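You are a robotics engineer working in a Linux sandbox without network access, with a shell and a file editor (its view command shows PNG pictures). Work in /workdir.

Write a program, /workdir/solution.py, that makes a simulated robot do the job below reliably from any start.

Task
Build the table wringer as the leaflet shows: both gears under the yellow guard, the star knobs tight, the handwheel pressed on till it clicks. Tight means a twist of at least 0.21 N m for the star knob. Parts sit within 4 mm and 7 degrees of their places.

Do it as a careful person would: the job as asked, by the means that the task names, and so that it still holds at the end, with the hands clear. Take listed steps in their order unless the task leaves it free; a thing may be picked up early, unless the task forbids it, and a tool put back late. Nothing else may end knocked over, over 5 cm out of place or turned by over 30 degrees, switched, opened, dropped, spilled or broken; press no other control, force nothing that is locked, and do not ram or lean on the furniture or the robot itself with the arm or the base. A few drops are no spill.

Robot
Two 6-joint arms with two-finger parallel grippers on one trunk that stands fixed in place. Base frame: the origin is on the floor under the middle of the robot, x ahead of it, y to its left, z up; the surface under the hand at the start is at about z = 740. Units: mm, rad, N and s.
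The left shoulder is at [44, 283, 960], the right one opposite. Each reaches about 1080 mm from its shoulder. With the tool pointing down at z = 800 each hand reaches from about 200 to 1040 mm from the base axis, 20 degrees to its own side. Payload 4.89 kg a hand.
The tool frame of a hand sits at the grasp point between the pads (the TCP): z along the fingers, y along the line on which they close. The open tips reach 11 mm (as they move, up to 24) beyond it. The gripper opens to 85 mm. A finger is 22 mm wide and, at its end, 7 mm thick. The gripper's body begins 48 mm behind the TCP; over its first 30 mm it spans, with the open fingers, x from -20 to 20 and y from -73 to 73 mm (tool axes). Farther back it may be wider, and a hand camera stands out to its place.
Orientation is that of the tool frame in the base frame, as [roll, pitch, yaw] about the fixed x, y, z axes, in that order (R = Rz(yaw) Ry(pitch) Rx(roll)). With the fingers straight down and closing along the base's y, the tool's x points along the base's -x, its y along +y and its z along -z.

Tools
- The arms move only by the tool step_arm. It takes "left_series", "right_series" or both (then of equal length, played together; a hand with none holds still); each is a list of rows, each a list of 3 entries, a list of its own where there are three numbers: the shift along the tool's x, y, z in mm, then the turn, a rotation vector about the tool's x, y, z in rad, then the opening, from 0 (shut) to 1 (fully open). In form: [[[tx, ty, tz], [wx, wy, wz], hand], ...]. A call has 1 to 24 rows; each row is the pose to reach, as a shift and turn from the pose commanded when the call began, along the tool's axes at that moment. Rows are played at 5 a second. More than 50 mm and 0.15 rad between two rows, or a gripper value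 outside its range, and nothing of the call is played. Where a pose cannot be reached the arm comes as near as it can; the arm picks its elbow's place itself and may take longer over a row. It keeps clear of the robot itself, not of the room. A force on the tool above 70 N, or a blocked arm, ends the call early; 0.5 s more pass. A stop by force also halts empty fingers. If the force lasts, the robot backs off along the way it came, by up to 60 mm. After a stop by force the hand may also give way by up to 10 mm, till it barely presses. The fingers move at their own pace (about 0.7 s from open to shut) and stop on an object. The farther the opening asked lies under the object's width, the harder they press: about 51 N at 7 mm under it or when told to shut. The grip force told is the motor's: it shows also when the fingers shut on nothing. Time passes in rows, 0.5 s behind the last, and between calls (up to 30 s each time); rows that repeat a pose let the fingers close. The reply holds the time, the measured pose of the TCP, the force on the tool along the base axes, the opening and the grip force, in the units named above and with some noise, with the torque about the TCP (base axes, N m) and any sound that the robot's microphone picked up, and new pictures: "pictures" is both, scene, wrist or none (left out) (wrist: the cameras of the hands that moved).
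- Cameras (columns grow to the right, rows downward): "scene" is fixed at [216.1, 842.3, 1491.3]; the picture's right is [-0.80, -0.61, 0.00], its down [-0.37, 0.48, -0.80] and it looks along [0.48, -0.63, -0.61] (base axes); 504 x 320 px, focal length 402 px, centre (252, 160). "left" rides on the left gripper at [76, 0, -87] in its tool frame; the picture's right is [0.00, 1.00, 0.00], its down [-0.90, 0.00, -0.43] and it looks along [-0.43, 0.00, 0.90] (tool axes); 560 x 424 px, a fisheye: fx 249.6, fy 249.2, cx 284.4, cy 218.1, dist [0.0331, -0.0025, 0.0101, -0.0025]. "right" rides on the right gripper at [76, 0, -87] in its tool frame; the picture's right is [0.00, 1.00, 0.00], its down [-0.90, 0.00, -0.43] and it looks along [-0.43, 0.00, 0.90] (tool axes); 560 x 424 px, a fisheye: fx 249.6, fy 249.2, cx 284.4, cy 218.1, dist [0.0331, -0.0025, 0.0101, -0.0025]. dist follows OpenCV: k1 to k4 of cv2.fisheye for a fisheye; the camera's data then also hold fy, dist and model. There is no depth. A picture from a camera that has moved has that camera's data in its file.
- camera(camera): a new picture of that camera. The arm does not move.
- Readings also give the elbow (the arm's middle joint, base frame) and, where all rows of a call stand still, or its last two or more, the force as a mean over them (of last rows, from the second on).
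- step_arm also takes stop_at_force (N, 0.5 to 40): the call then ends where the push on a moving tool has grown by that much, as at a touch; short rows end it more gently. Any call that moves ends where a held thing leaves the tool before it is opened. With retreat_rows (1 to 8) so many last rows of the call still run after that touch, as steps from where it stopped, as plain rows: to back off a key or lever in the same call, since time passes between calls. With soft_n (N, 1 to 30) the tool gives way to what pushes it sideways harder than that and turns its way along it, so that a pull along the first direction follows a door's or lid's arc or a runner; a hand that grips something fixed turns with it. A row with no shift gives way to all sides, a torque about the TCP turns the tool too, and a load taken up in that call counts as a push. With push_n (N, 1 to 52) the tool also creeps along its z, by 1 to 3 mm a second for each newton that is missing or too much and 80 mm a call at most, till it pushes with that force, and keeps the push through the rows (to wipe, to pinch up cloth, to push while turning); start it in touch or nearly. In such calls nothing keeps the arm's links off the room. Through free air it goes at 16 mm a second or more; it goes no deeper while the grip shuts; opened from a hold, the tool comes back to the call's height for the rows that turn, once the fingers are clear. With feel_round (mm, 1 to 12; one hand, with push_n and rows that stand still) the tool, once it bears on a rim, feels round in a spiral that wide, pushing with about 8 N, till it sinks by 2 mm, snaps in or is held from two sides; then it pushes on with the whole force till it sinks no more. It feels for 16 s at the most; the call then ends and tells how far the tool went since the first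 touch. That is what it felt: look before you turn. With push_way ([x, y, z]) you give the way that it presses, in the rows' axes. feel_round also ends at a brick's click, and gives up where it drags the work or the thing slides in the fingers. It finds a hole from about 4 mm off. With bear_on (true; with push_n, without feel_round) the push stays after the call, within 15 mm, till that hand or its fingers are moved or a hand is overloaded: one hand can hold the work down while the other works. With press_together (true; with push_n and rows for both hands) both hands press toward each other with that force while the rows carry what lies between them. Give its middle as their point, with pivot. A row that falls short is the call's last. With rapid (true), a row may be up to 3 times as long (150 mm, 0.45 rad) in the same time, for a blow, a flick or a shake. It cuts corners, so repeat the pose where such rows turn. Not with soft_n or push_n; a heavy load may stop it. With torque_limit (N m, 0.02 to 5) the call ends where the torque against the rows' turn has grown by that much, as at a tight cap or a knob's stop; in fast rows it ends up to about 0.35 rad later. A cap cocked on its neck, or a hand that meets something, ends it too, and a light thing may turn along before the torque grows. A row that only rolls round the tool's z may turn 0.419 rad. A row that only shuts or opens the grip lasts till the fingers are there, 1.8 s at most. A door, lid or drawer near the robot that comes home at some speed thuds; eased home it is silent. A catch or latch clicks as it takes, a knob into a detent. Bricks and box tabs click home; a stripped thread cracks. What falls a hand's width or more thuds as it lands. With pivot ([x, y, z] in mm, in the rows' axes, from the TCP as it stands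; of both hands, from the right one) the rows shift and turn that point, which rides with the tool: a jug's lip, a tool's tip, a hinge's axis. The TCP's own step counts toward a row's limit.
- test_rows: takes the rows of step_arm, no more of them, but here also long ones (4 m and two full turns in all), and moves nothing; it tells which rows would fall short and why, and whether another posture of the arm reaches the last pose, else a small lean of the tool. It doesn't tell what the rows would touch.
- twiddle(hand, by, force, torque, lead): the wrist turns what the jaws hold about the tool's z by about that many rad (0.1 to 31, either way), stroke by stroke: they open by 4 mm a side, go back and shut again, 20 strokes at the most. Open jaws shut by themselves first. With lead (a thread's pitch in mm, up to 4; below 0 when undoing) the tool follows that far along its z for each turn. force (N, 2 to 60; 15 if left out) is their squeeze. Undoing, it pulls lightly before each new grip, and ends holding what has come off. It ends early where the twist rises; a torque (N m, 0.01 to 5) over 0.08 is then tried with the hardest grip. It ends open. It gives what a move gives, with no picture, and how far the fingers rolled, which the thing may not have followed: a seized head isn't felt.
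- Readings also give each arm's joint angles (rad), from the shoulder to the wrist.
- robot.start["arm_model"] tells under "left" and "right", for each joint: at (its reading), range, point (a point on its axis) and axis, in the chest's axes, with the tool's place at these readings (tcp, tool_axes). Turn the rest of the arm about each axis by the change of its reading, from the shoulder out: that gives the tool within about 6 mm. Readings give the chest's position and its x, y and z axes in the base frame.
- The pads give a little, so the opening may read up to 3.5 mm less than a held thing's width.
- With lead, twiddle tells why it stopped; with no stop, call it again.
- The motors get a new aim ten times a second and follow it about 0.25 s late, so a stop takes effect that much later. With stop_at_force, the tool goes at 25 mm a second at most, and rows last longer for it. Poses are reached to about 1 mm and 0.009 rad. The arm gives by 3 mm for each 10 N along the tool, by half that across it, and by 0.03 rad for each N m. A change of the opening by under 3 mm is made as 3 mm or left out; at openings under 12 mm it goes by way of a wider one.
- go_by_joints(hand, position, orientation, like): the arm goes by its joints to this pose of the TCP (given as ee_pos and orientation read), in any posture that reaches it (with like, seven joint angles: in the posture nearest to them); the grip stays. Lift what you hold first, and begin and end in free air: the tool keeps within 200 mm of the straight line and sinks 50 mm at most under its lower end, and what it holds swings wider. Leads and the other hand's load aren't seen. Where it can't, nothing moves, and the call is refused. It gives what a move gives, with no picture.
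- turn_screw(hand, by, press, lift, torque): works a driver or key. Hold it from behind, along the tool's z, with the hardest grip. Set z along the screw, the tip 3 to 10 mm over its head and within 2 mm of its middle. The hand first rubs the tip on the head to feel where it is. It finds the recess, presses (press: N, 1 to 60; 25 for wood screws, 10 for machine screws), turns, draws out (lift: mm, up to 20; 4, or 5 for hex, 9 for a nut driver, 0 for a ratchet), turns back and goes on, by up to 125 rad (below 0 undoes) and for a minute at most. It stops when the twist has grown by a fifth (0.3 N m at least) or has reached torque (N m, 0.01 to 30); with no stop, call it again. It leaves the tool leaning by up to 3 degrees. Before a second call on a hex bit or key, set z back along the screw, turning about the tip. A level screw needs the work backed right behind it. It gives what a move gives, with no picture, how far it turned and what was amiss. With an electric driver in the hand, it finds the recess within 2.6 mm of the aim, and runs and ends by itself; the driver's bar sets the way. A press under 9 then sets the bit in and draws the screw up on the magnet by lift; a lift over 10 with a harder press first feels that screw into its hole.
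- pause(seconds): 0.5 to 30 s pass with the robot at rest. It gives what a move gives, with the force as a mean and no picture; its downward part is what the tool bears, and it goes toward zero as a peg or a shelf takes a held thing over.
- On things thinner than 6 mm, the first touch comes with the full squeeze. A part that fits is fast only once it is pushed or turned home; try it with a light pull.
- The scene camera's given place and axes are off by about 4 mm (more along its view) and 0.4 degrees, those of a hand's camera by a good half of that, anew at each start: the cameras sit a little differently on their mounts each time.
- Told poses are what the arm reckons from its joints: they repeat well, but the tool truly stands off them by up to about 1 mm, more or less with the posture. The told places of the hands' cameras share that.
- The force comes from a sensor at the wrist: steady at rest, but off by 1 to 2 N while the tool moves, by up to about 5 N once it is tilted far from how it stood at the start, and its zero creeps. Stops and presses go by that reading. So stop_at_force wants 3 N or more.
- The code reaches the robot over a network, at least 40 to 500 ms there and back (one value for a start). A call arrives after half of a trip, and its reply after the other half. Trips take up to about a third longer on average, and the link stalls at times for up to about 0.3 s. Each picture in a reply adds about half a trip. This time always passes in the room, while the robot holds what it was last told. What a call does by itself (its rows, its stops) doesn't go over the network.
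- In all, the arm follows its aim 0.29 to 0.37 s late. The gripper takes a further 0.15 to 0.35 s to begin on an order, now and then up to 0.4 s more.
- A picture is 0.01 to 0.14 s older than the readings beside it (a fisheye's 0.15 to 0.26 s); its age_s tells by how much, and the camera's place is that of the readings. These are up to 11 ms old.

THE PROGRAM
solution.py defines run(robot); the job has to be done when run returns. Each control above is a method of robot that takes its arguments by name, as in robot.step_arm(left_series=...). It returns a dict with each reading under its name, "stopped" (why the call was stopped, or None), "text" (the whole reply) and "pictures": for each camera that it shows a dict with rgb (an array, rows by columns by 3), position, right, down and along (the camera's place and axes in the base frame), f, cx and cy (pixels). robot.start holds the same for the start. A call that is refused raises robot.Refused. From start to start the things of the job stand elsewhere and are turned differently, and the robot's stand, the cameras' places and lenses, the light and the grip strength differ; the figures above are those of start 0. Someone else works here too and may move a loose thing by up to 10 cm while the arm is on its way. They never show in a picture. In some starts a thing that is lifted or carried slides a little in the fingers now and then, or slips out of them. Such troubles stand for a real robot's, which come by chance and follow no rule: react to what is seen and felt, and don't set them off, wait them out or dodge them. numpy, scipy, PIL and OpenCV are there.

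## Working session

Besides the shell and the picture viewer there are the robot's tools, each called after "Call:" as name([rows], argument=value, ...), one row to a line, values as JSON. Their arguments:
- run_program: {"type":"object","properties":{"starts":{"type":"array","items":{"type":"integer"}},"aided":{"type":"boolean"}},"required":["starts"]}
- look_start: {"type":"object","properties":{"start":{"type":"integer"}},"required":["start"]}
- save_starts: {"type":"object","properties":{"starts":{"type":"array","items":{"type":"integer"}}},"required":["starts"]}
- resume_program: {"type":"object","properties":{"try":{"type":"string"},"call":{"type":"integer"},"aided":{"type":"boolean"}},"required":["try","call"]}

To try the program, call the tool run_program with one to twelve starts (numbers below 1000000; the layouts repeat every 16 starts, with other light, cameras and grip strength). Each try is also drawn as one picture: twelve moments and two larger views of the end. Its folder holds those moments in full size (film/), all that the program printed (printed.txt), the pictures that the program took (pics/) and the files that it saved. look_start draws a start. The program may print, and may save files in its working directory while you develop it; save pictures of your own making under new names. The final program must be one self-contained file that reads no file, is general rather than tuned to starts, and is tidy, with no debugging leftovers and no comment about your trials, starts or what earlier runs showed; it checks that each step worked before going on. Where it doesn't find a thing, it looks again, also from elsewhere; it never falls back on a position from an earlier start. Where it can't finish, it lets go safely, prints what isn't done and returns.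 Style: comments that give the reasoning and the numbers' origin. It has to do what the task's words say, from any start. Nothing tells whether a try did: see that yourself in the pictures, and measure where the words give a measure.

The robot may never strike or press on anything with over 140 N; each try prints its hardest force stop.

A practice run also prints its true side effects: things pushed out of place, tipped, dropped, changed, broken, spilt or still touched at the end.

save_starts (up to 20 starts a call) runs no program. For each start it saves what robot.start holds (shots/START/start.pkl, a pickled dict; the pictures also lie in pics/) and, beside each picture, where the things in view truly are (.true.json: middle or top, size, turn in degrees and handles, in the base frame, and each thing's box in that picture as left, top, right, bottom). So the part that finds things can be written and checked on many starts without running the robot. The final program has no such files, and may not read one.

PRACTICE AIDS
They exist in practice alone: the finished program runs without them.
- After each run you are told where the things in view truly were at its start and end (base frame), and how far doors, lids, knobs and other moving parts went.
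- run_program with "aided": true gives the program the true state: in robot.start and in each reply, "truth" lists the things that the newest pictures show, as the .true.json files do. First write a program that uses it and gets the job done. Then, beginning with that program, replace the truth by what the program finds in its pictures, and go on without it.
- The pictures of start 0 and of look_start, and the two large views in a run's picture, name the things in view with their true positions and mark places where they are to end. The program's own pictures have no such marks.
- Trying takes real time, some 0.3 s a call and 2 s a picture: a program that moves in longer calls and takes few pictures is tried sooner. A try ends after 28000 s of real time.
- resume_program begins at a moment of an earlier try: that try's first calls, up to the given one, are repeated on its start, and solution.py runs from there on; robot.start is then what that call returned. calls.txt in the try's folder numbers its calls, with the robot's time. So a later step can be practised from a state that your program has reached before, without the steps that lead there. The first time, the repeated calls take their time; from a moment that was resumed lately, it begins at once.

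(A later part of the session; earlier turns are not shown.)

```bash
cd /workdir/dev; cat src/60_parts.py src/65_search.py
```

```text
# ---------------------------------------------------------------- the parts

PLAY = 11.0  # by so much the fingers open beyond a part's width
ROOMY = 25.0  # gap kept on the way from place to place


class Thing:
    """Something that stands in the room."""

    colour = "wood"  # that of the stands
    hints = ()  # poses at which to look first, while it is not sure where it is

    def __init__(self, shape, pose):
        self.shape, self.pose = shape, pose

    @property
    def middle(self):
        return carry(self.pose, self.shape.middle)

    @property
    def balls(self):
        return carry_balls(self.pose, self.shape.balls)

    def widened(self, margin):
        """A box round it, with a margin."""
        return Thing(Shape([box(*zip(self.shape.low - margin, self.shape.high + margin))], 100), self.pose)

    def gaps(self, balls):
        """Distance from each ball to the boxes round this thing's solids."""
        middles, radii = carry(inv(self.pose), balls[..., :3]), balls[..., 3]
        gaps = box_distance(middles, self.shape.low, self.shape.high) - radii
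        near, boxes = gaps < ROOMY, self.shape.boxes
        gaps[near] = box_distance(middles[near][:, None], boxes[:, 0], boxes[:, 1]).min(1) - radii[near]
        return gaps


class Part(Thing):
    def __init__(self, kind, pose):
        super().__init__(kind.shape, pose)
        self.kind, self.colour = kind, kind.colour
        self.taken_from = pose  # where it last stood by itself
        self.seat = None  # its pose in the frame, once it is built in


def box_distance(points, low, high):
    return norm(np.maximum(0, np.maximum(low - points, points - high)))


class Grip:
    """A way to hold a part: the tool's pose in the part's frame, and what speaks against it."""

    def __init__(self, pose, width=0.0, cost=0.0, fits=True, skew=0.0):
        self.pose, self.width, self.cost = pose, width, cost
        self.fits = fits  # whether the part can go into the frame like this
        self.skew = skew  # the closing pads turn the part on the table by this much
        self.opening = width + PLAY + 30 * abs(np.sin(skew))

    def moved(self, motion, cost):
        return Grip(motion @ self.pose, self.width, self.cost + cost, self.fits)


def astride(closing, middle, width, lean, past):
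    """The two tool poses whose pads close on two parallel faces, with the tips `past` a point.

    They lean about the line on which the pads close, which leaves these flat on the faces.
    """
    along = carry(turn(lean * closing), -Z)
    poses = np.array([shift(middle + along * (past - tip_reach(width)))] * 2)
    poses[:, :3, :3] = [np.c_[np.cross(side * closing, along), side * closing, along] for side in BOTH]
    return poses


def grips(closing, middle, width, floor, leans=range(-60, 61, 10), cost=0.0, fits=True, skew=0.0):
    """Grips from above; a lean adds up to 170 mm of reach.

    The tips go up to 11 mm past `middle`, but no corner of theirs below `floor`.
    """
    return [Grip(pose, width, cost + (lean / (45 * DEG)) ** 2, fits, skew)
            for lean in np.array(leans) * DEG
            for pose in astride(closing, middle, width, lean,
                                min(11, (middle[2] - floor - 11 * abs(np.sin(lean))) / np.cos(lean)))]


def spare_grips(closing, middle, width, leans=range(-180, 180, 15)):
    """Grips from every side, deep and shallow, for a part that has fallen."""
    return [Grip(pose, width, 4 - past / 8, False) for lean in leans for past in (9, 4, -1)
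            for pose in astride(closing, middle, width, lean * DEG, past)]


def block_grips(height, floor):
    """A block goes in held by its flanges; the other grips only fetch it from awkward places."""
    middle, steep = (0, 0, height), [s * lean for s in BOTH for lean in (35, 42, 48, 54)]
    found = grips(X, middle, 24, floor) + grips(Y, middle, 35.4, 2.5, cost=0.5, fits=False)
    for closing, width in (X, 24), (Y, 35.4):
        found += spare_grips(closing, middle, width)
        for skew in (-25, -13, 13, 25):
            found += grips(closing, middle, width, 2.5, steep, 1 + abs(skew) / 25, False, skew * DEG)
    return found


def plank_grips(height, width, floor, places, price):
    """Across a long part; the farther from its middle, the more it hangs."""
    return ([grip for x in places for grip in grips(Y, (x, 0, height), width, floor, cost=abs(x) / price)]
            + [grip for x in (-45, 0, 45)
               for grip in spare_grips(Y, (x, 0, height), width, range(-60, 61, 20))])


def guard_grips():
    return (grips(Y, (-2, 0, 77), 52, 55) + spare_grips(Y, (0, 0, 75), 52) + spare_grips(Y, (0, 0, 14), 52)
            + [grip for y in (-17, 17) for grip in grips(X, (0, y, 75), 24, 55, cost=1, fits=False)
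               + spare_grips(X, (0, y, 75), 24)])


def knob_grips():
    """The less the hand leans, the truer it feels the twist."""
    middle = (0, 0, 12.5)
    return ([grip for lean in range(-30, 31, 10)
             for grip in grips(Y, middle, KNOB_WIDTH, 4, [lean], abs(lean) / 20)]
            + grips(Y, middle, KNOB_WIDTH, 4, fits=False) + spare_grips(Y, middle, KNOB_WIDTH))


def wheel_grips():
    """By the rim, best at the top as it is laid out; by the handle, if it has fallen flat."""
    handle = shift(28, 36, -2)
    return ([grip.moved(turn(angle * DEG * X), min(3, abs(angle) / 40)) for angle in range(-40, 221, 20)
             for grip in grips(X, (0, 0, 36), 13.4, 25, [0])]
            + [grip.moved(handle @ turn(angle * DEG * X) @ turn(np.pi / 2 * Y), 3)
               for angle in range(0, 180, 20) for grip in grips(Y, (0, 0, 0), 13, -14, (-50, -35, 35, 50))])


class Kind:
    """What all parts of one sort share.

    `stands` and `falls` name directions of the part that may point down: with the first it can be
    put on the table, best of all with the very first; with the others it may happen to land.
    """

    def __init__(self, name, shape, colour, count, holds, level, order=1, axis=Z, rest=0.0,
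                 stands=(-Z,), falls=()):
        self.name, self.shape, self.colour, self.count = name, shape, colour, count
        self.level = level  # height over its origin of the outline that shows best from above
        self.rest = rest  # height of its origin over the table as it is laid out
        self.marks = [prism for prism in shape.solids if prism.colour]  # tell one end from the other
        self.colours = [colour] + [prism.colour for prism in self.marks]
        self.period = 2 * np.pi / (min(order, 6) if axis is Z else 1)  # of its look from above
        self.copies = np.array([turn(axis * 2 * np.pi * i / order) for i in range(order)])
        self.spins = axis * (order >= ROUND)  # the axis about which any turn is as good
        self.long = shape.size.max() > 150
        turns = [tilt(down, -Z) for down in (*stands, *falls)]
        self.lies = [shift(-shape.underside(pose) * Z) @ pose for pose in turns]
        self.stands = self.lies[:len(stands)]
        itself = Thing(shape, np.eye(4))  # a hand from any side may be stopped by the part itself
        self.holds = sorted(
            (grip for grip in holds if grip.fits
             or itself.gaps(carry_balls(grip.pose, hand_balls(round(grip.opening)))).min() > 0),
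            key=lambda grip: grip.cost)


KNOB_WIDTH = 31.5  # as the fingers read it, however they meet the lobes
ROUND = 24  # a round part is tried in steps of 15 degrees
FRAME = Kind("frame", frame_shape(), "green", 1, [], 12)
BRONZE = Kind("bronze block", bronze_shape(), "bronze", 2, block_grips(7, 2.5), 11, 2,
              stands=(-Z, X, Y, Z))
PAN = Kind("drip pan", pan_shape(), "steel", 1, plank_grips(10, 56, 3, range(-60, 61, 20), 50), 12, 2,
           falls=(Y, Z))
CREAM, BLUE = (Kind(colour + " roller", roller_shape(colour == "cream"), colour, 1,
                    [grip for x in (0, -25, 25, -45, 45)
                     for grip in grips(Y, (x, 0, 0), 36, -9, [0], abs(x) / 20)],
                    0, 2 * ROUND, X, 25.5, stands=(), falls=(-Z,))
               for colour in ("cream", "blue"))
BLACK = Kind("black block", black_shape(), "black", 2, block_grips(14, 8.5), 15, 2, stands=(-Z, X, Y),
             falls=((9.5, 0, 8.1), (0, 9.5, 13.8), (8, 0, -5), (0, 8, -5.3), Z))  # on its pin or its legs
SPRING = Kind("spring", spring_shape(), "red", 2,
              grips(Y, (0, 0, 12), 17, 4) + spare_grips(Y, (0, 0, 11), 17), 12, ROUND, stands=(-Z, X),
              falls=(Z,))
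SPRING.copies = np.vstack([SPRING.copies, SPRING.copies @ about(SPRING.shape.middle, turn(np.pi * X))])
GUARD = Kind("guard", guard_shape(), "yellow", 1, guard_grips(), 88, stands=(-Z, -X, X, Y, -Y), falls=(Z,))
BAR = Kind("top bar", plate_shape(250.5, 57.5, 12, [(s * POST_X, t * STUD_Y) for s in BOTH for t in BOTH]),
           "green", 1, plank_grips(7, 57.5, 2.5, (0, -20, 20), 25), 10, 2)
KNOB = Kind("star knob", knob_shape(), "black", 2, knob_grips(), 14, ROUND,
            stands=(-Z, X, Z), falls=((6.5, 0, -7.5),))
BOARD = Kind("feed board", plate_shape(200, 58, 8, [(s * LEG_X, 0) for s in BOTH]), "wood", 2,
             plank_grips(4, 58, -0.5, (0,), 1) + grips(Y, (0, 0, 4), 58, 1, cost=1), 7, 2, rest=12.0,
             falls=(Y,))
WHEEL = Kind("handwheel", wheel_shape(), "red", 1, wheel_grips(), 0, rest=53.0,
             stands=(-X,), falls=[(87, -34, 0)] + [carry(turn(i * 30 * DEG * X), Z) for i in range(12)])


# ---------------------------------------------------------------- finding parts

CELL = 3.0  # of the map from above; about two pixels
FLAT = np.array([8, 8, 0.01, 1e-4, 1e-4, 0.2])  # how far off a part may be that stands on the table


def footprint(shape, lie, level):
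    """A kernel for the map from above: positive on a shape's cut at a level, negative round it."""
    half = int(norm(shape.size) / 2 / CELL) + 6
    inside = np.zeros((2 * half + 1,) * 2, np.uint8)
    for prism in shape.solids:
        corners = carry(lie, prism.corners)
        if corners[:, 2].min() <= level <= corners[:, 2].max():
            cells = 16 * (corners[:, 1::-1] / CELL + half)
            cv2.fillConvexPoly(inside, cv2.convexHull(cells.round().astype(np.int32)), 1, shift=4)
    inside = cv2.dilate(inside, cv2.getStructuringElement(cv2.MORPH_ELLIPSE, (3, 3)))  # for blur
    around = cv2.dilate(inside, cv2.getStructuringElement(cv2.MORPH_ELLIPSE, (9, 9))) - inside
    return (inside / inside.sum() - around / around.sum()).astype(np.float32)


def patches(kind, views, known):
    """Where the views show patches of a kind's colour and outline: for each, poses to try."""
    lie, level = shift(kind.rest * Z), kind.rest + kind.level
    grid = ground_grid(TABLE + level, CELL)
    votes, weights = np.zeros((2, *grid.shape[:2]), np.float32)
    for view in views:
        pixels = view.pixels(grid)
        weight = (sample(view.clear * ~view.covered(known), pixels)
                  * (300 / norm(grid - view.eye)) ** 3)  # near views are sharper and steeper
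        votes += weight * sample(np.float32(view.coloured(kind.colour)), pixels)
        weights += weight
    chart = votes / (weights + 0.05)
    length = kind.shape.size[:2].max()
    yaws = np.arange(0, kind.period - 0.01, np.pi / max(6, int(length / 8)))
    scores = np.array([cv2.filter2D(chart, -1, footprint(kind.shape, turn(yaw * Z) @ lie, level))
                       for yaw in yaws])
    best = scores.max(0)
    least = max(0.15, 0.6 * best.max())
    for _ in range(5):
        row, column = np.unravel_index(best.argmax(), best.shape)
        if best[row, column] < least:
            break
        near = norm(grid - grid[row, column]) < max(20, length / 3)
        best[near] = 0
        poses = [on_table(*grid[near][score[near].argmax(), :2], yaw) @ lie
                 for yaw, score in zip(yaws, scores)]
        if length > 60:  # a long patch tells the heading but for a half turn, and its ends poorly
            first = scores[:, row, column].argmax()
            ends = poses[first % round(np.pi / yaws[1])::round(np.pi / yaws[1])]
            poses = [pose @ shift(slide * X) for pose in ends for slide in (0, -12, 12)]
        yield poses


def best_fit(kind, guesses, views, known):
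    """Fits a kind's edges from several first guesses; gives the best pose and the share found."""
    middle = carry(guesses[0], kind.shape.middle)
    views = sorted((view for view in views if view.shows(middle[None])[0]),
                   key=lambda view: norm(view.eye - middle))[:4]
    screens = [thing for thing in known if norm(thing.middle - middle) < 350]
    marks = [(view, np.float32(view.coloured(mark.colour)), mark.corners.mean(0)[None])
             for view in views for mark in kind.marks]

    def merit(result):
        pose, found = result
        return found + sum(0.3 / len(marks) * sample(mask, view.pixels(carry(pose, point)))[0]
                           for view, mask, point in marks)

    pose, _ = max((fit(kind.shape, guess, views, FLAT, (6, 4, 3, 2), screens) for guess in guesses), key=merit)
    pose, found = fit(kind.shape, pose, views, FLAT, (3, 2, 1.5), screens)
    if kind is FRAME and views:  # it is sought before the cameras are calibrated, so they disagree
        found = np.mean([fit(kind.shape, pose, [view], [2, 2, 2, 0.01, 0.01, 0.01], (5, 3, 2, 1.5), screens)[1]
                         for view in views])
    return pose, found


def unexplained(colour, view, known):
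    """Mask of the pixels of a colour that no known thing accounts for."""
    mask = view.coloured(colour)
    for own in COLOURS:  # the ranges overlap
        if np.any(mask & view.coloured(own)):
            mask &= ~(view.coloured(own) & view.covered(known, colour=own))
    if colour == "steel":  # only its rims show, so the space between them is filled in
        mask &= ~view.covered(known)
        return cv2.morphologyEx(np.float32(mask), cv2.MORPH_CLOSE, np.ones((15, 15), np.uint8)) * view.clear
    return mask * view.clear


def lumps(kind, views, known, places):
    """Clouds of points where the views agree on an unexplained part's colour; near some places first."""
    grid = np.array([ground_grid(TABLE + height, 5.0) for height in range(4, 190, 7)])
    votes = np.zeros((*grid.shape[:3], 2), np.float32)
    for view in views:
        mask = np.dstack([unexplained(kind.colour, view, known), view.clear])
        votes += [sample(mask, pixels) for pixels in view.pixels(grid)]
    score = ndimage.uniform_filter(votes[..., 0] / (votes[..., 1] + 1), (1, 3, 3))
    score *= 1 - (grid[..., 2] - TABLE) / 1000  # of the points on one sight line, the lowest is likeliest
    nearby = 1 / (1 + np.min([norm(grid - place) for place in places], 0) / 150)
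    clouds = []
    while score.max() > 0.25 and len(clouds) < 8:
        peak = np.unravel_index((score * (score > 0.25) * nearby).argmax(), score.shape)
        labels = ndimage.label(ndimage.maximum_filter(score, (1, 5, 5)) > 0.8 * score[peak])[0]
        own = labels == labels[peak]
        clouds.append(grid[own & (score > 0.8 * score[own].max())])
        score[own | (norm(grid[..., :2] - clouds[-1].mean(0)[:2]) < 40)] = 0
    return clouds


def judge(kind, views, known):
    """A function that rates the result of a fit from 0 to 1, by edges and by colour alike.

    The colour counts as far as there is more of it just inside the outline than just outside.
    """
    if kind.colour == "steel":
        return lambda result: result[1]
    masks = []
    for view in views:
        own = np.any([unexplained(colour, view, known) for colour in kind.colours], 0)
        masks.append((view, own, (view.clear > 0) & (own | ~view.coloured(kind.colour))))

    def merit(result):
        pose, found = result
        inside, outside = [[0]], [[0]]
        for view, own, telling in masks:
            edges = view.pixels(carry(pose, kind.shape.points[visible_edges(kind.shape, pose, view, known)]))
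            band = np.zeros(own.shape, np.uint8)
            band[tuple(edges.round().astype(int).T[::-1])] = 1
            band = (cv2.dilate(band, np.ones((9, 9), np.uint8)) > 0) & telling
            part = view.covered([Thing(kind.shape, pose)], 0)
            inside.append(own[band & part])
            outside.append(own[band & ~part])
        return (found + np.concatenate(inside).mean() - np.concatenate(outside).mean()) / 2

    return merit


def tangent_planes(kind, cloud, view, known):
    """Planes (outward normal, offset) through the eye that touch a part's patch of colour."""
    middle, half = cloud.mean(0), norm(kind.shape.size) * 0.75
    screen = shift(middle) @ tilt(Z, unit(middle - view.eye))  # square to the line of sight
    places = np.mgrid[-half:half, -half:half, :1].reshape(3, *[int(np.ceil(2 * half))] * 2).transpose(1, 2, 0)
    own = np.any([unexplained(colour, view, known) for colour in kind.colours], 0)
    patch = sample(np.float32(own), view.pixels(carry(screen, places))) > 0.5
    labels = ndimage.label(ndimage.binary_dilation(patch, iterations=int(half / 20)))[0] * patch
    votes = np.bincount(labels.ravel(), np.exp(-(3 * norm(places) / half) ** 2).ravel())[1:]
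    if not len(votes):
        return np.zeros((0, 4))
    ways = plane_axes(np.arange(16) * np.pi / 8)[0]
    slopes = (places[labels == 1 + votes.argmax()] @ ways.T).max(0) / norm(middle - view.eye)
    normals = (ways - slopes[:, None] * Z) @ screen[:3, :3].T / np.hypot(1, slopes)[:, None]
    return np.c_[normals, normals @ view.eye]


def attitudes(kind, cloud, views, known):
    """Poses, of any orientation, in which a part just fills its patches of colour."""
    planes = np.vstack([tangent_planes(kind, cloud, view, known) for view in views])
    normals, offsets = planes[:, :3], planes[:, 3] - planes[:, :3] @ cloud.mean(0)
    corners = kind.shape.corners[ConvexHull(kind.shape.corners).vertices] - kind.shape.middle
    solver = np.linalg.solve(normals.T @ normals + 0.05 * np.eye(3), normals.T).T

    def misfit(turns):
        room = offsets - (normals @ turns @ corners.T).max(-1)
        shifts = room @ solver
        for _ in range(6):  # where the part is hidden, its patch ends too early
            shifts += np.clip(room - shifts @ normals.T, -1.5, 3) @ solver
        return np.log1p((room - shifts @ normals.T) ** 2 / 2).sum(-1), shifts

    random, turns = np.random.default_rng(0), np.zeros((0, 3, 3))
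    tries = Rotation.random(2000, random).as_matrix()
    for rotation in tries[misfit(tries)[0].argsort()[:600]]:  # the 24 best that differ by over 30 degrees
        if len(turns) < 24 and np.all(np.einsum("nij,cij->nc", turns, rotation @ kind.copies[:, :3, :3]) < 2.73):
            turns = np.vstack([turns, [rotation]])
    for spread in 0.15, 0.08, 0.04, 0.02:
        if spread * kind.shape.size.max() > 3.5:  # the fit of the edges does the rest
            tries = Rotation.from_rotvec(random.normal(0, spread, (60, 3))).as_matrix()[:, None] @ turns
            turns = tries[misfit(tries)[0].argmin(0), np.arange(len(turns))]
    poses = np.array([shift(cloud.mean(0) + way) for way in misfit(turns)[1]])
    poses[:, :3, :3] = turns
    return list(poses @ shift(-kind.shape.middle))


def floors(point, known):
    """Heights of the table and of the tops of known things under a point."""
    tops = [TABLE]
    for thing in known:
        for prism in thing.shape.solids:
            top = carry(thing.pose, prism.corners)[:, 2].max()
            if top < point[2] and thing.gaps(np.array([[*point[:2], top, 0]]))[0] < 1:
                tops.append(top)
    return {TABLE, max(tops)}


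def clearance(shape, pose, known):
    """The gap between a shape and what is nearest to it; below 0 as far as it reaches into that."""
    points = carry(pose, shape.points)
    gaps = [points[:, 2].min() - TABLE]
    for thing in known:
        local = carry(inv(thing.pose), points)
        gaps += [(local @ prism.normals.T - prism.offsets).max(1).min() for prism in thing.shape.solids]
    return min(gaps)


def free_fit(kind, guesses, views, known):
    """Fits a part that may lie anyhow; gives the best pose and its merit."""
    shape, judged = kind.shape, judge(kind, views, known)
    doubt = [4] * 3 + [8 / shape.size.max()] * 3

    def merit(result):  # nothing floats, and nothing lies in something else
        return judged(result) - max(0, abs(clearance(shape, result[0], known)) - 2.5) / 25

    def rank(result):  # of two poses that fit as well, the one that explains more edges is right
        edges = sum(len(visible_edges(shape, result[0], view, known)) for view in views)
        return merit(result) + 0.15 * np.log1p(edges * result[1])

    def best(poses):
        return sorted((fit(shape, pose, views, doubt, (6, 4, 3, 2, 1.5), known) for pose in poses),
                      key=rank, reverse=True)[:4]

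    # Turned half round, most parts have nearly the same outline.
    flips = [about(shape.middle, turn(np.pi * axis)) for axis in (0 * X, X, Y, Z)]
    results, level = best(pose @ flip for pose, _ in best(guesses) for flip in flips), []
    for pose, _ in results:  # if it nearly rests on one of its sides, it does so exactly
        up = max((lie[2, :3] for lie in kind.lies), key=lambda up: up @ pose[2, :3])
        middle = carry(pose, shape.middle)
        pose = about(middle, tilt(pose[:3, :3] @ up, Z)) @ pose
        level += [fit(shape, shift((floor - shape.underside(pose)) * Z) @ pose, views, FLAT, (5, 3, 2, 1.5), known)
                  for floor in floors(middle, known)]
    flat = max(level, key=rank)
    result = flat if rank(flat) > rank(results[0]) - 0.1 else results[0]
    return result[0], merit(result)
```

```bash
cd /workdir/dev; cat src/70_room.py src/75_bench.py
```

```text
# ---------------------------------------------------------------- paths and grips

TIGHT = 5.0  # least gap at a grip: the models and the arm are each good to 1 or 2 mm
LIFT = 40.0  # takes a part out of its stand and over its low neighbours

# Taking a part somewhere: `tool` is the tool's pose in the part's frame, `goal` the part's new pose.
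Move = collections.namedtuple("Move", "cost part arm grip tool goal")


def way_through(*offsets):
    """The shifts, some 20 mm apart, along straight lines from a place through offsets from it."""
    corners = [np.eye(4)] + [shift(offset) for offset in offsets]
    return np.vstack([corners[:1]] + [between(a, b) for a, b in zip(corners, corners[1:])])


UP = way_through(LIFT * Z)


class Room:
    """The two arms and what stands on the table; plans moves that touch nothing."""

    def __init__(self, robot):
        self.robot = robot
        self.arms = self.left, self.right = Arm(robot, "left"), Arm(robot, "right")
        self.things = []
        self.tried = collections.Counter()  # a price on the grips of a step's earlier tries
        self.area = None  # least and greatest x and y at which things were found on the table

    def other(self, arm):
        return self.right if arm is self.left else self.left

    def gaps(self, arm, joints, opening, ignore=(), loaded=False, alone=False):
        """For rows of joint angles, the least gap between the arm and the rest."""
        balls = arm.balls(joints, opening, loaded)
        gaps = balls[..., 2] - balls[..., 3] - TABLE + 2
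        for thing in self.things:
            if thing is not arm.load and thing not in ignore:
                gaps = np.minimum(gaps, thing.gaps(balls))
        gaps += 3 * (balls[..., 3] < 6.5)  # the pads' place is known best, and they have to come near
        if not alone:
            other = self.other(arm)
            theirs = other.balls(other.joints(other.pose[None], checked=False), other.opening)[0]
            for ball in theirs[theirs[:, 3] > 7]:
                gaps = np.minimum(gaps, norm(balls[..., :3] - ball[:3]) - balls[..., 3] - ball[3] - 15)
        return gaps.min(1)

    def route(self, arm, goal):
        """Tool poses along a free way to the goal, or None.

        The joints move evenly, so the wrist never winds up.  Where something is in the way,
        the hand first backs off along its fingers or straight up, or the arm lifts from the
        shoulder, which raises the hand without turning it.
        """
        tools = np.array([arm.pose, goal])
        ends = np.array([arm.joints(arm.pose, checked=False), arm.joints(goal)])
        opening = max(arm.opening, arm.asked)
        if np.isnan(ends).any():
            return None
        end_gaps = self.gaps(arm, ends, opening, loaded=True)
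        lever = np.array([900, 900, 650, 350, 300, 120])  # mm of travel for a radian of each joint

        def through(corners):
            return np.vstack([np.linspace(a, b, int(norm((b - a) * lever) / 15) + 2)
                              for a, b in zip(corners, corners[1:])])

        def free(corners, share):
            joints = through(corners)
            away = norm(arm.skeleton(joints)[0][:, None, :3, 3] - tools[:, :3, 3])
            # Near its ends the way may be as narrow as they are.
            need = np.minimum(ROOMY, (end_gaps - 2 + 0.25 * np.maximum(0, away - 70)).min(1))
            return np.all(self.gaps(arm, joints, opening, loaded=True) >= np.minimum(need, share * need))

        @functools.cache
        def outlet(end, share, back, up, lift):
            backed = arm.joints(shift(up * Z) @ tools[end] @ shift(-back * Z)) if back or up else ends[end]
            corners = [ends[end], backed, backed - lift / 900 * np.array([0, 1, 0, 1, 0, 0])]
            return corners if not np.isnan(backed).any() and free(corners, share) else None

        detours = [(back, up, lift) for back, up in ((0, 0), (60, 0), (0, 70), (120, 0), (0, 140))
                   for lift in (0, 45, 90, 150, 230, 340)]
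        for share in 1, 0.4:  # a narrower way is better than none
            for first, last in sorted(itertools.product(detours, repeat=2), key=np.sum):
                out, home = outlet(0, share, *first), outlet(1, share, *last)
                if out and home and free([out[-1], home[-1]], share):
                    poses = arm.skeleton(through(out + home[::-1]))[0]
                    return thinned(np.vstack([poses[:-1], [goal]]), 35 if arm.load else 45)
        return None

    def travel(self, arm, goal):
        way = self.route(arm, goal)
        if way is None:
            raise Trouble(f"no free way for the {arm.side} arm")
        if not arm.play(way):
            raise Trouble(f"the {arm.side} arm was stopped on its way: {arm.stopped}")

    def both(self, ways, opening, **options):
        for arm in self.arms:
            arm.asked = opening
        return play_together(self.arms, ways, **options)

    def park(self, arm):
        """High up at its own side an arm is out of the other's way."""
        goal = shift(520, -arm.sense * 500, TABLE + 300) @ DOWN
        if norm(arm.pose[:3, 3] - goal[:3, 3]) > 30:
            self.travel(arm, goal)

    def crowding(self, arm, tool, grip, way, ignore):
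        """Cost of gripping or letting go at a pose: loaded along a way from it, empty behind it."""
        loaded, empty = arm.joints(way @ tool), arm.joints(np.linspace(tool, arm.behind(tool), 5))
        if not np.all(np.vstack([loaded, empty])[:, 2] > 0.2):  # a nearly straight elbow, or NaN
            return np.inf
        return nearness(np.r_[self.gaps(arm, loaded, grip.width, ignore, alone=True),
                              self.gaps(arm, empty, grip.opening, ignore, alone=True)])

    def access(self, arm, part, grip, poses, prices, way, limit=np.inf):
        """Of several poses of a part, the one that suits a grip best: its cost and the pose.

        `way` holds the motions, in the room, that the part makes from there: one row for
        all poses, or one for each.
        """
        tools = poses @ grip.pose
        ways = np.broadcast_to(way.reshape(len(way), -1, 4, 4), (len(way), len(poses), 4, 4))
        costs = effort(arm, ways @ tools) + prices
        best = np.inf, None
        for i in np.argsort(costs)[:30]:  # gaps take long to work out, so the likeliest first
            if costs[i] >= min(best[0], limit):
                break
            cost = costs[i] + self.crowding(arm, tools[i], grip, ways[:, i], [part])
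            if cost < best[0]:
                best = cost, poses[i]
        return best

    def lift(self, part):
        """How far a part is raised before it is carried off: till nothing stands close beside it."""
        for height in LIFT * np.arange(1, 6):
            balls = part.balls + [0, 0, height, 0]
            if all(thing is part or thing.gaps(balls).min() > 0 for thing in self.things):
                break
        return height

    def choose(self, parts, goals, prices, way, fitting=True):
        """The best Move that takes one of the parts to one of the goals in one grip, or None."""
        best, ups = None, [way_through(self.lift(part) * Z) for part in parts]
        holds = [grip for grip in parts[0].kind.holds if grip.fits or not fitting]
        for grip, arm, (part, up) in itertools.product(holds, self.arms, zip(parts, ups)):
            cost = grip.cost + self.tried[arm, grip]
            limit = (best.cost if best else np.inf) - cost
            if limit <= 0 or (grip.skew and part.pose[2, 2] < 0.99):
                continue
            held = part.pose @ turn(grip.skew * Z)
            taking, start = self.access(arm, part, grip, held @ part.kind.copies, 0, up, limit)
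            if taking < limit:
                leaving, goal = self.access(arm, part, grip, goals, prices, way, limit - taking)
                if taking + leaving < limit:
                    best = Move(cost + taking + leaving, part, arm, grip,
                                inv(part.pose) @ start @ grip.pose, goal @ inv(start) @ held)
        return best

    def free_spots(self, part, lie, keep_out=()):
        """Poses on the table where a part has room round it, and a price for how little."""
        # The table is known to be there, and clear, only among the things found on it.
        (near, right), (far, left) = self.area
        spots = np.array([on_table(x, y, yaw) for x in np.arange(near + 15, far, 30)
                          for y in np.arange(right + 15, left, 30) for yaw in np.arange(24) * 15 * DEG])
        foot = carry_balls(lie, part.shape.balls)
        balls = carry_balls(spots, foot[foot[:, 2] < 20] + [0, 0, 0, 5])
        gaps = ROOMY * np.all((balls[..., :2] > self.area[0]) & (balls[..., :2] < self.area[1]), (1, 2))
        for thing in [*self.things, *keep_out]:
            if thing is not part:
                gaps[gaps > 0] = np.minimum(gaps[gaps > 0], thing.gaps(balls[gaps > 0]).min(1))
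        prices = 2 * (1 - gaps / ROOMY) + norm(spots[:, :3, 3] - part.pose[:3, 3]) / 500
        return spots[gaps > 0] @ lie, prices[gaps > 0]

    def stopover(self, part, lie, goals, prices, way, fitting=True):
        """A Move to a lie on the table from which some arm can take the part to a goal, or None."""
        spots, spot_prices = self.free_spots(part, lie)
        onward = np.full(len(spots), np.inf)
        for grip, arm in itertools.product(part.kind.holds, self.arms):
            if ((grip.fits or not fitting) and grip.cost < onward.min(initial=np.inf) + 2
                    and lie[2, :3] @ grip.pose[:3, 2] < -0.45):  # the hand comes from above
                leaving, _ = self.access(arm, part, grip, goals, prices, way)
                onward = np.minimum(onward, grip.cost + leaving + effort(arm, spots[None] @ grip.pose))
        for _ in range(8):  # so far only the reach was weighed, not the room for the next grip
            move = self.choose([part], spots, onward + spot_prices, UP, fitting=False)
            if not move:
                break
            now, part.pose = part.pose, move.goal
            suits, part.pose = self.choose([part], goals, prices, way, fitting), now
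            if suits:
                return move
            onward[norm(spots[:, :3, 3] - move.goal[:3, 3]) < 35] = np.inf
        return None

    def move_aside(self, part, keep_out):
        """A Move that takes a part to any spot clear of some things, or None."""
        for lie in part.kind.stands:
            if lie[2, 2] > part.pose[2, 2] - 0.5:  # no farther from upright than it is
                move = self.choose([part], *self.free_spots(part, lie, keep_out), UP, fitting=False)
                if move:
                    return move
        return None


def effort(arm, tools):
    """How hard it is for an arm to pass through tool poses (first index); upright is easiest."""
    strain = arm.strain(tools)
    return (strain.mean(0) + strain.max(0)) / 2 + (1 + tools[0, ..., 2, 2]) / 2


def nearness(gaps):
    """The cost of coming so near to things."""
    return np.inf if gaps.min() < TIGHT else 4 * max(0, 1 - gaps.min() / 15) ** 2


def thinned(poses, step):
    """As few of the poses as keep the rows within step_arm's limits (50 mm, 0.15 rad)."""
    kept, last = [], poses[0]
    for pose, following in zip(poses, poses[1:]):
        way = twist(inv(last) @ following)
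        if norm(way[:3]) > step or norm(way[3:]) > 0.135:
            kept += list(between(last, pose, step, 0.135))
            last = pose
    return np.array(kept + list(between(last, poses[-1], step, 0.135)))



# ---------------------------------------------------------------- knowing what stands where

# Share of a part's edges that the pictures show.  On the right part it is 0.5 to 0.95,
# on clutter up to 0.45, on the bare table under 0.15.
SURE, LIKELY, PRESENT, ABSENT = 0.55, 0.45, 0.3, 0.18
# Places (x, y to the arm's own side) from which the cameras see the whole table: first and second try.
LOOKOUTS = ([(830, 480), (790, 170)], [(640, 560), (660, 300), (850, 320), (680, 40)])
# Large parts of a telling colour first: what they take up is left out when the others are sought.
SEARCH_ORDER = (BLUE, CREAM, BOARD, WHEEL, BAR, GUARD, SPRING, BRONZE, BLACK, KNOB, PAN)


class Bench(Room):
    """Looks for the parts and keeps their poses up to date."""

    def __init__(self, robot):
        super().__init__(robot)
        self.frame = self.rest = None  # the wringer's frame and the rollers' rest

    def loose(self, kind=None):
        return [thing for thing in self.things if isinstance(thing, Part) and thing.seat is None
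                and thing is not self.frame and kind in (None, thing.kind)]

    def besides(self, part):
        return [thing for thing in self.things if thing is not part]

    def place_frame(self, pose):
        self.frame.pose = pose
        for thing in self.things:
            if isinstance(thing, Part) and thing.seat is not None:
                thing.pose = pose @ thing.seat

    def views_from(self, arm, poses):
        """Pictures from those of the tool poses that the empty hand can get to."""
        self.park(self.other(arm))
        arm.asked = FULL_OPENING  # open fingers leave the middle of the picture free
        views = []
        for pose in poses:
            if arm.strain(pose) < np.inf and self.route(arm, pose) is not None:
                self.travel(arm, pose)
                views.append(arm.look())
        return views

    def overview(self, places):
        return [view for arm in self.arms for view in self.views_from(
            arm, [shift(x, -arm.sense * y, TABLE + 290) @ DOWN for x, y in places])]

    def look_closer(self, point, count=2, line=0 * X):
        """Pictures of a point from nearby and from different sides; if may be, along a line."""
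        sight = unit([-0.26, 0, 0.97])  # in the tool frame: near the picture's middle, clear of the fingers
        options = []
        for arm, far, lean, side in itertools.product(
                self.arms, (200, 250, 300, 360), (-15, 0, 20, 40), (-90, -60, -30, 0, 30, 60, 90)):
            pose = (shift(point) @ turn(side * DEG * Z) @ turn(-lean * DEG * Y) @ DOWN
                    @ shift(-CAMERA_AT - far * sight))
            eye, cost = carry(pose, CAMERA_AT), arm.strain(pose) + far / 100 + abs(side) / 200
            # Parts not yet found may stand anywhere; but for the frame none is over 100 mm high.
            if (cost < np.inf and pose[2, 3] > TABLE + 135
                    and self.gaps(arm, arm.joints(pose)[None], FULL_OPENING, alone=True)[0] > ROOMY):
                hidden = any(thing.shape.hides(carry(inv(thing.pose), point[None]),
                                               carry(inv(thing.pose), eye))[0] for thing in self.things)
                options.append((cost + 3 * hidden - 5 * abs(unit(eye - point) @ line), arm, pose, eye))
        views = []
        for _, arm, pose, eye in sorted(options, key=lambda option: option[0]):
            if len(views) < count and all(unit(eye - point) @ unit(view.eye - point) < np.cos(32 * DEG)
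                                          for view in views):
                views += self.views_from(arm, [pose])
        return views

    def find(self, kind, views):
        """The pose of one more part of a kind.  Further pictures that it takes are added to `views`."""
        inspected, lookouts = [], [LOOKOUTS[1]]
        for _ in range(8):
            fits = [best_fit(kind, guesses, views, self.things)
                    for guesses in patches(kind, views, self.things)]
            doubtful = []
            for pose, found in sorted(fits, key=lambda result: -result[1]):
                middle = carry(pose, kind.shape.middle)
                seen_close = any(norm(middle - point) < 40 for point in inspected)
                if found >= (LIKELY if seen_close and not doubtful else SURE):
                    return self.facing(pose) if kind is GUARD else pose
                if found >= PRESENT and not seen_close:
                    doubtful.append(middle)
            if doubtful:
                inspected.append(doubtful[0])
                views += self.look_closer(doubtful[0])
            elif lookouts:
                views += self.overview(lookouts.pop())
            else:
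                break
        raise Trouble(f"no {kind.name} was found")

    def facing(self, pose):
        """The guard's pose or that turned half round: the grey table shows through its open side."""
        foot, vote = pose[:3, 3], 0
        for view in self.look_closer(foot + 15 * Z, line=pose[:3, 0]):
            saturation = sample(view.tones, view.pixels(foot[None]))[0, 1]  # 0.9 on a wall, 0.3 inside
            vote += unit(view.eye - foot) @ pose[:3, 0] * (0.65 - saturation)
        return pose if vote >= 0 else pose @ turn(np.pi * Z)

    def calibrate(self, arm):
        """Finds how the camera sits on the hand, from pictures of the frame with the hand turned."""
        side, (x, y, _) = -arm.sense, self.frame.middle
        place = shift(min(x - 50, 810), y + side * 140, TABLE + 225)
        views = self.views_from(arm, [
            place @ turn(-lean * DEG * Y) @ turn(-side * tilt * DEG * X) @ DOWN @ turn(side * roll * DEG * Z)
            for lean, tilt, roll in [(15, 0, -150), (15, 0, -70), (15, 0, 0), (15, 0, 80), (35, 0, 0), (10, 30, 60)]])
        pose, found = fit(FRAME.shape, self.frame.pose, views, FLAT, (8, 6, 4, 3))
        if len(views) >= 3:
            pose, found = fit(FRAME.shape, pose, views, FLAT, (6, 4, 3, 2, 2, 1.5, 1.5), mount=True)
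        if found < PRESENT:
            arm.mount = np.eye(4)
            raise Trouble("the frame is not where it was seen")
        self.frame.pose = pose
        return views

    def survey(self):
        """Finds the frame, all parts and, under them, their stands."""
        self.things = []
        views = self.overview(LOOKOUTS[0])
        self.frame = Part(FRAME, self.find(FRAME, views))
        self.things.append(self.frame)
        for arm in self.right, self.left:
            views += self.calibrate(arm)
        for kind in SEARCH_ORDER:
            for _ in range(kind.count):
                self.things.append(Part(kind, self.find(kind, views)))
            if kind is CREAM:
                self.rest = stand(ROLLER_REST, self.things[-2:])
                self.things.append(self.rest)
            elif kind in (BOARD, WHEEL):
                self.things.append(stand(BOARD_REST if kind is BOARD else WHEEL_REST, self.loose(kind)))
        places = np.vstack([thing.balls[:, :2] for thing in self.things])
        self.area = places.min(0), np.minimum(places.max(0), [1060, np.inf])  # the leaflet stands behind

    def seek(self, part, views):
        """Finds a part again that fell or was moved: it may lie anyhow and on anything."""
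        kind, known = part.kind, [thing for thing in self.things if not thing.hints]
        hinted = [carry(hint, kind.shape.middle) for hint in part.hints]
        inspected, best = [], (None, 0)

        def places():
            for hint, place in zip(part.hints, hinted):
                if best_fit(kind, [hint], views, known)[1] >= SURE:
                    yield place
            yield from (lump.mean(0) for lump in lumps(kind, views, known, hinted)[:2])
            yield from hinted
            views.extend(self.overview(LOOKOUTS[1]))
            yield from (lump.mean(0) for lump in lumps(kind, views, known, hinted)[:6])

        for place in places():
            if any(norm(place - point) < 40 for point in inspected):
                continue
            inspected.append(place)
            close = self.look_closer(place, 3)
            views += close
            near = [thing for thing in known if norm(thing.middle - place) < 400]
            guesses = [hint for hint, point in zip(part.hints, hinted) if norm(point - place) < 60]
            for lump in lumps(kind, close, known, [place])[:2]:
                if norm(lump.mean(0) - place) < 100 + kind.shape.size.max() / 2:
                    guesses += attitudes(kind, lump, close, near)
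            if guesses and len(close) > 1:
                best = max(best, free_fit(kind, guesses, close, near), key=lambda result: result[1])
            if best[1] >= SURE:
                break
        if best[1] < LIKELY:
            raise Trouble(f"the {kind.name} was not found again")
        part.pose, part.hints = best[0], []

    def recheck(self):
        """Looks over the table again, and seeks whatever may no longer be where it was."""
        views = self.overview(LOOKOUTS[0])
        pose, found = best_fit(FRAME, [self.frame.pose], views, self.besides(self.frame))
        if found < PRESENT:
            self.things.remove(self.frame)
            try:
                pose = self.find(FRAME, views)
            finally:
                self.things.append(self.frame)
        self.place_frame(pose)
        lost = [part for part in self.loose() if part.hints]
        for part in self.loose():
            if not part.hints and best_fit(part.kind, [part.pose], views, self.besides(part))[1] < LIKELY:
                part.hints = [part.pose]
                lost.insert(0, part)  # it is probably only hidden, and could be taken for another
        for part in lost:
            try:
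                self.seek(part, views)
            except Trouble as trouble:  # the next steps may not need it yet
                print("Trouble:", trouble)

    def sight_frame(self, views):
        """Measures the frame anew.  Seen from where the hand works, the arm's own errors drop out."""
        last = on_table(*self.frame.pose[:2, 3], yaw_of(self.frame.pose))

        def measure(offset):
            return fit(FRAME.shape, last @ shift(offset), views, [2, 2, 0.3, 0.001, 0.001, 0.01],
                       (6, 5, 3, 2, 1.5), self.besides(self.frame))

        pose, found = measure(0 * X)
        if found < SURE:  # it may have been pushed farther than the fit looks
            pose, found = max([(pose, found)] + [measure(far * way) for far in (-16, -7, 7, 16) for way in (X, Y)],
                              key=lambda result: result[1])
        if found < PRESENT:
            raise Trouble("the frame is not where it was")
        self.place_frame(pose)

    def sight_load(self, arm, view):
        """Measures how the part sits between the pads; it may have slid down them.

        One camera cannot tell distance well, so other ways of moving are all but ruled out.
        """
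        part, closing = arm.load, arm.pose[:3, 1]
        pads, level = shift(carry(arm.pose, 12 * Z)), unit(np.cross(closing, Z + 1e-3))
        pads[:3, :3] = np.c_[level, closing, np.cross(level, closing)]
        merit, swing = judge(part.kind, [view], self.besides(part)), min(0.04, 4 / part.shape.size.max())
        still = fit(part.shape, part.pose, [view], [1, 0.3, 1, 0.003, 0.02, 0.005], (5, 3, 2, 1.5), axes=pads)
        slid = max((fit(part.shape, pads @ shift(z * Z) @ turn(i * swing * Y) @ inv(pads) @ part.pose, [view],
                        [1, 0.3, 2, 0.003, swing / 2, 0.005], (5, 3, 2, 1.5), axes=pads)
                    for z in (-12, -8, -4, 0, 4) for i in (-1, 0, 1)), key=merit)
        part.pose, found = slid if merit(slid) > merit(still) + 0.15 else still
        arm.in_hand = inv(arm.pose) @ part.pose
        if found < ABSENT:
            raise Trouble(f"the {part.kind.name} does not sit in the hand as it should")


def stand(shape, parts):
    """The stand on which parts were laid out: midway under them, and turned like them."""
    x, y, _ = np.mean([part.pose[:3, 3] for part in parts], 0)
    return Thing(shape, on_table(x, y, yaw_of(parts[0].pose)))
```

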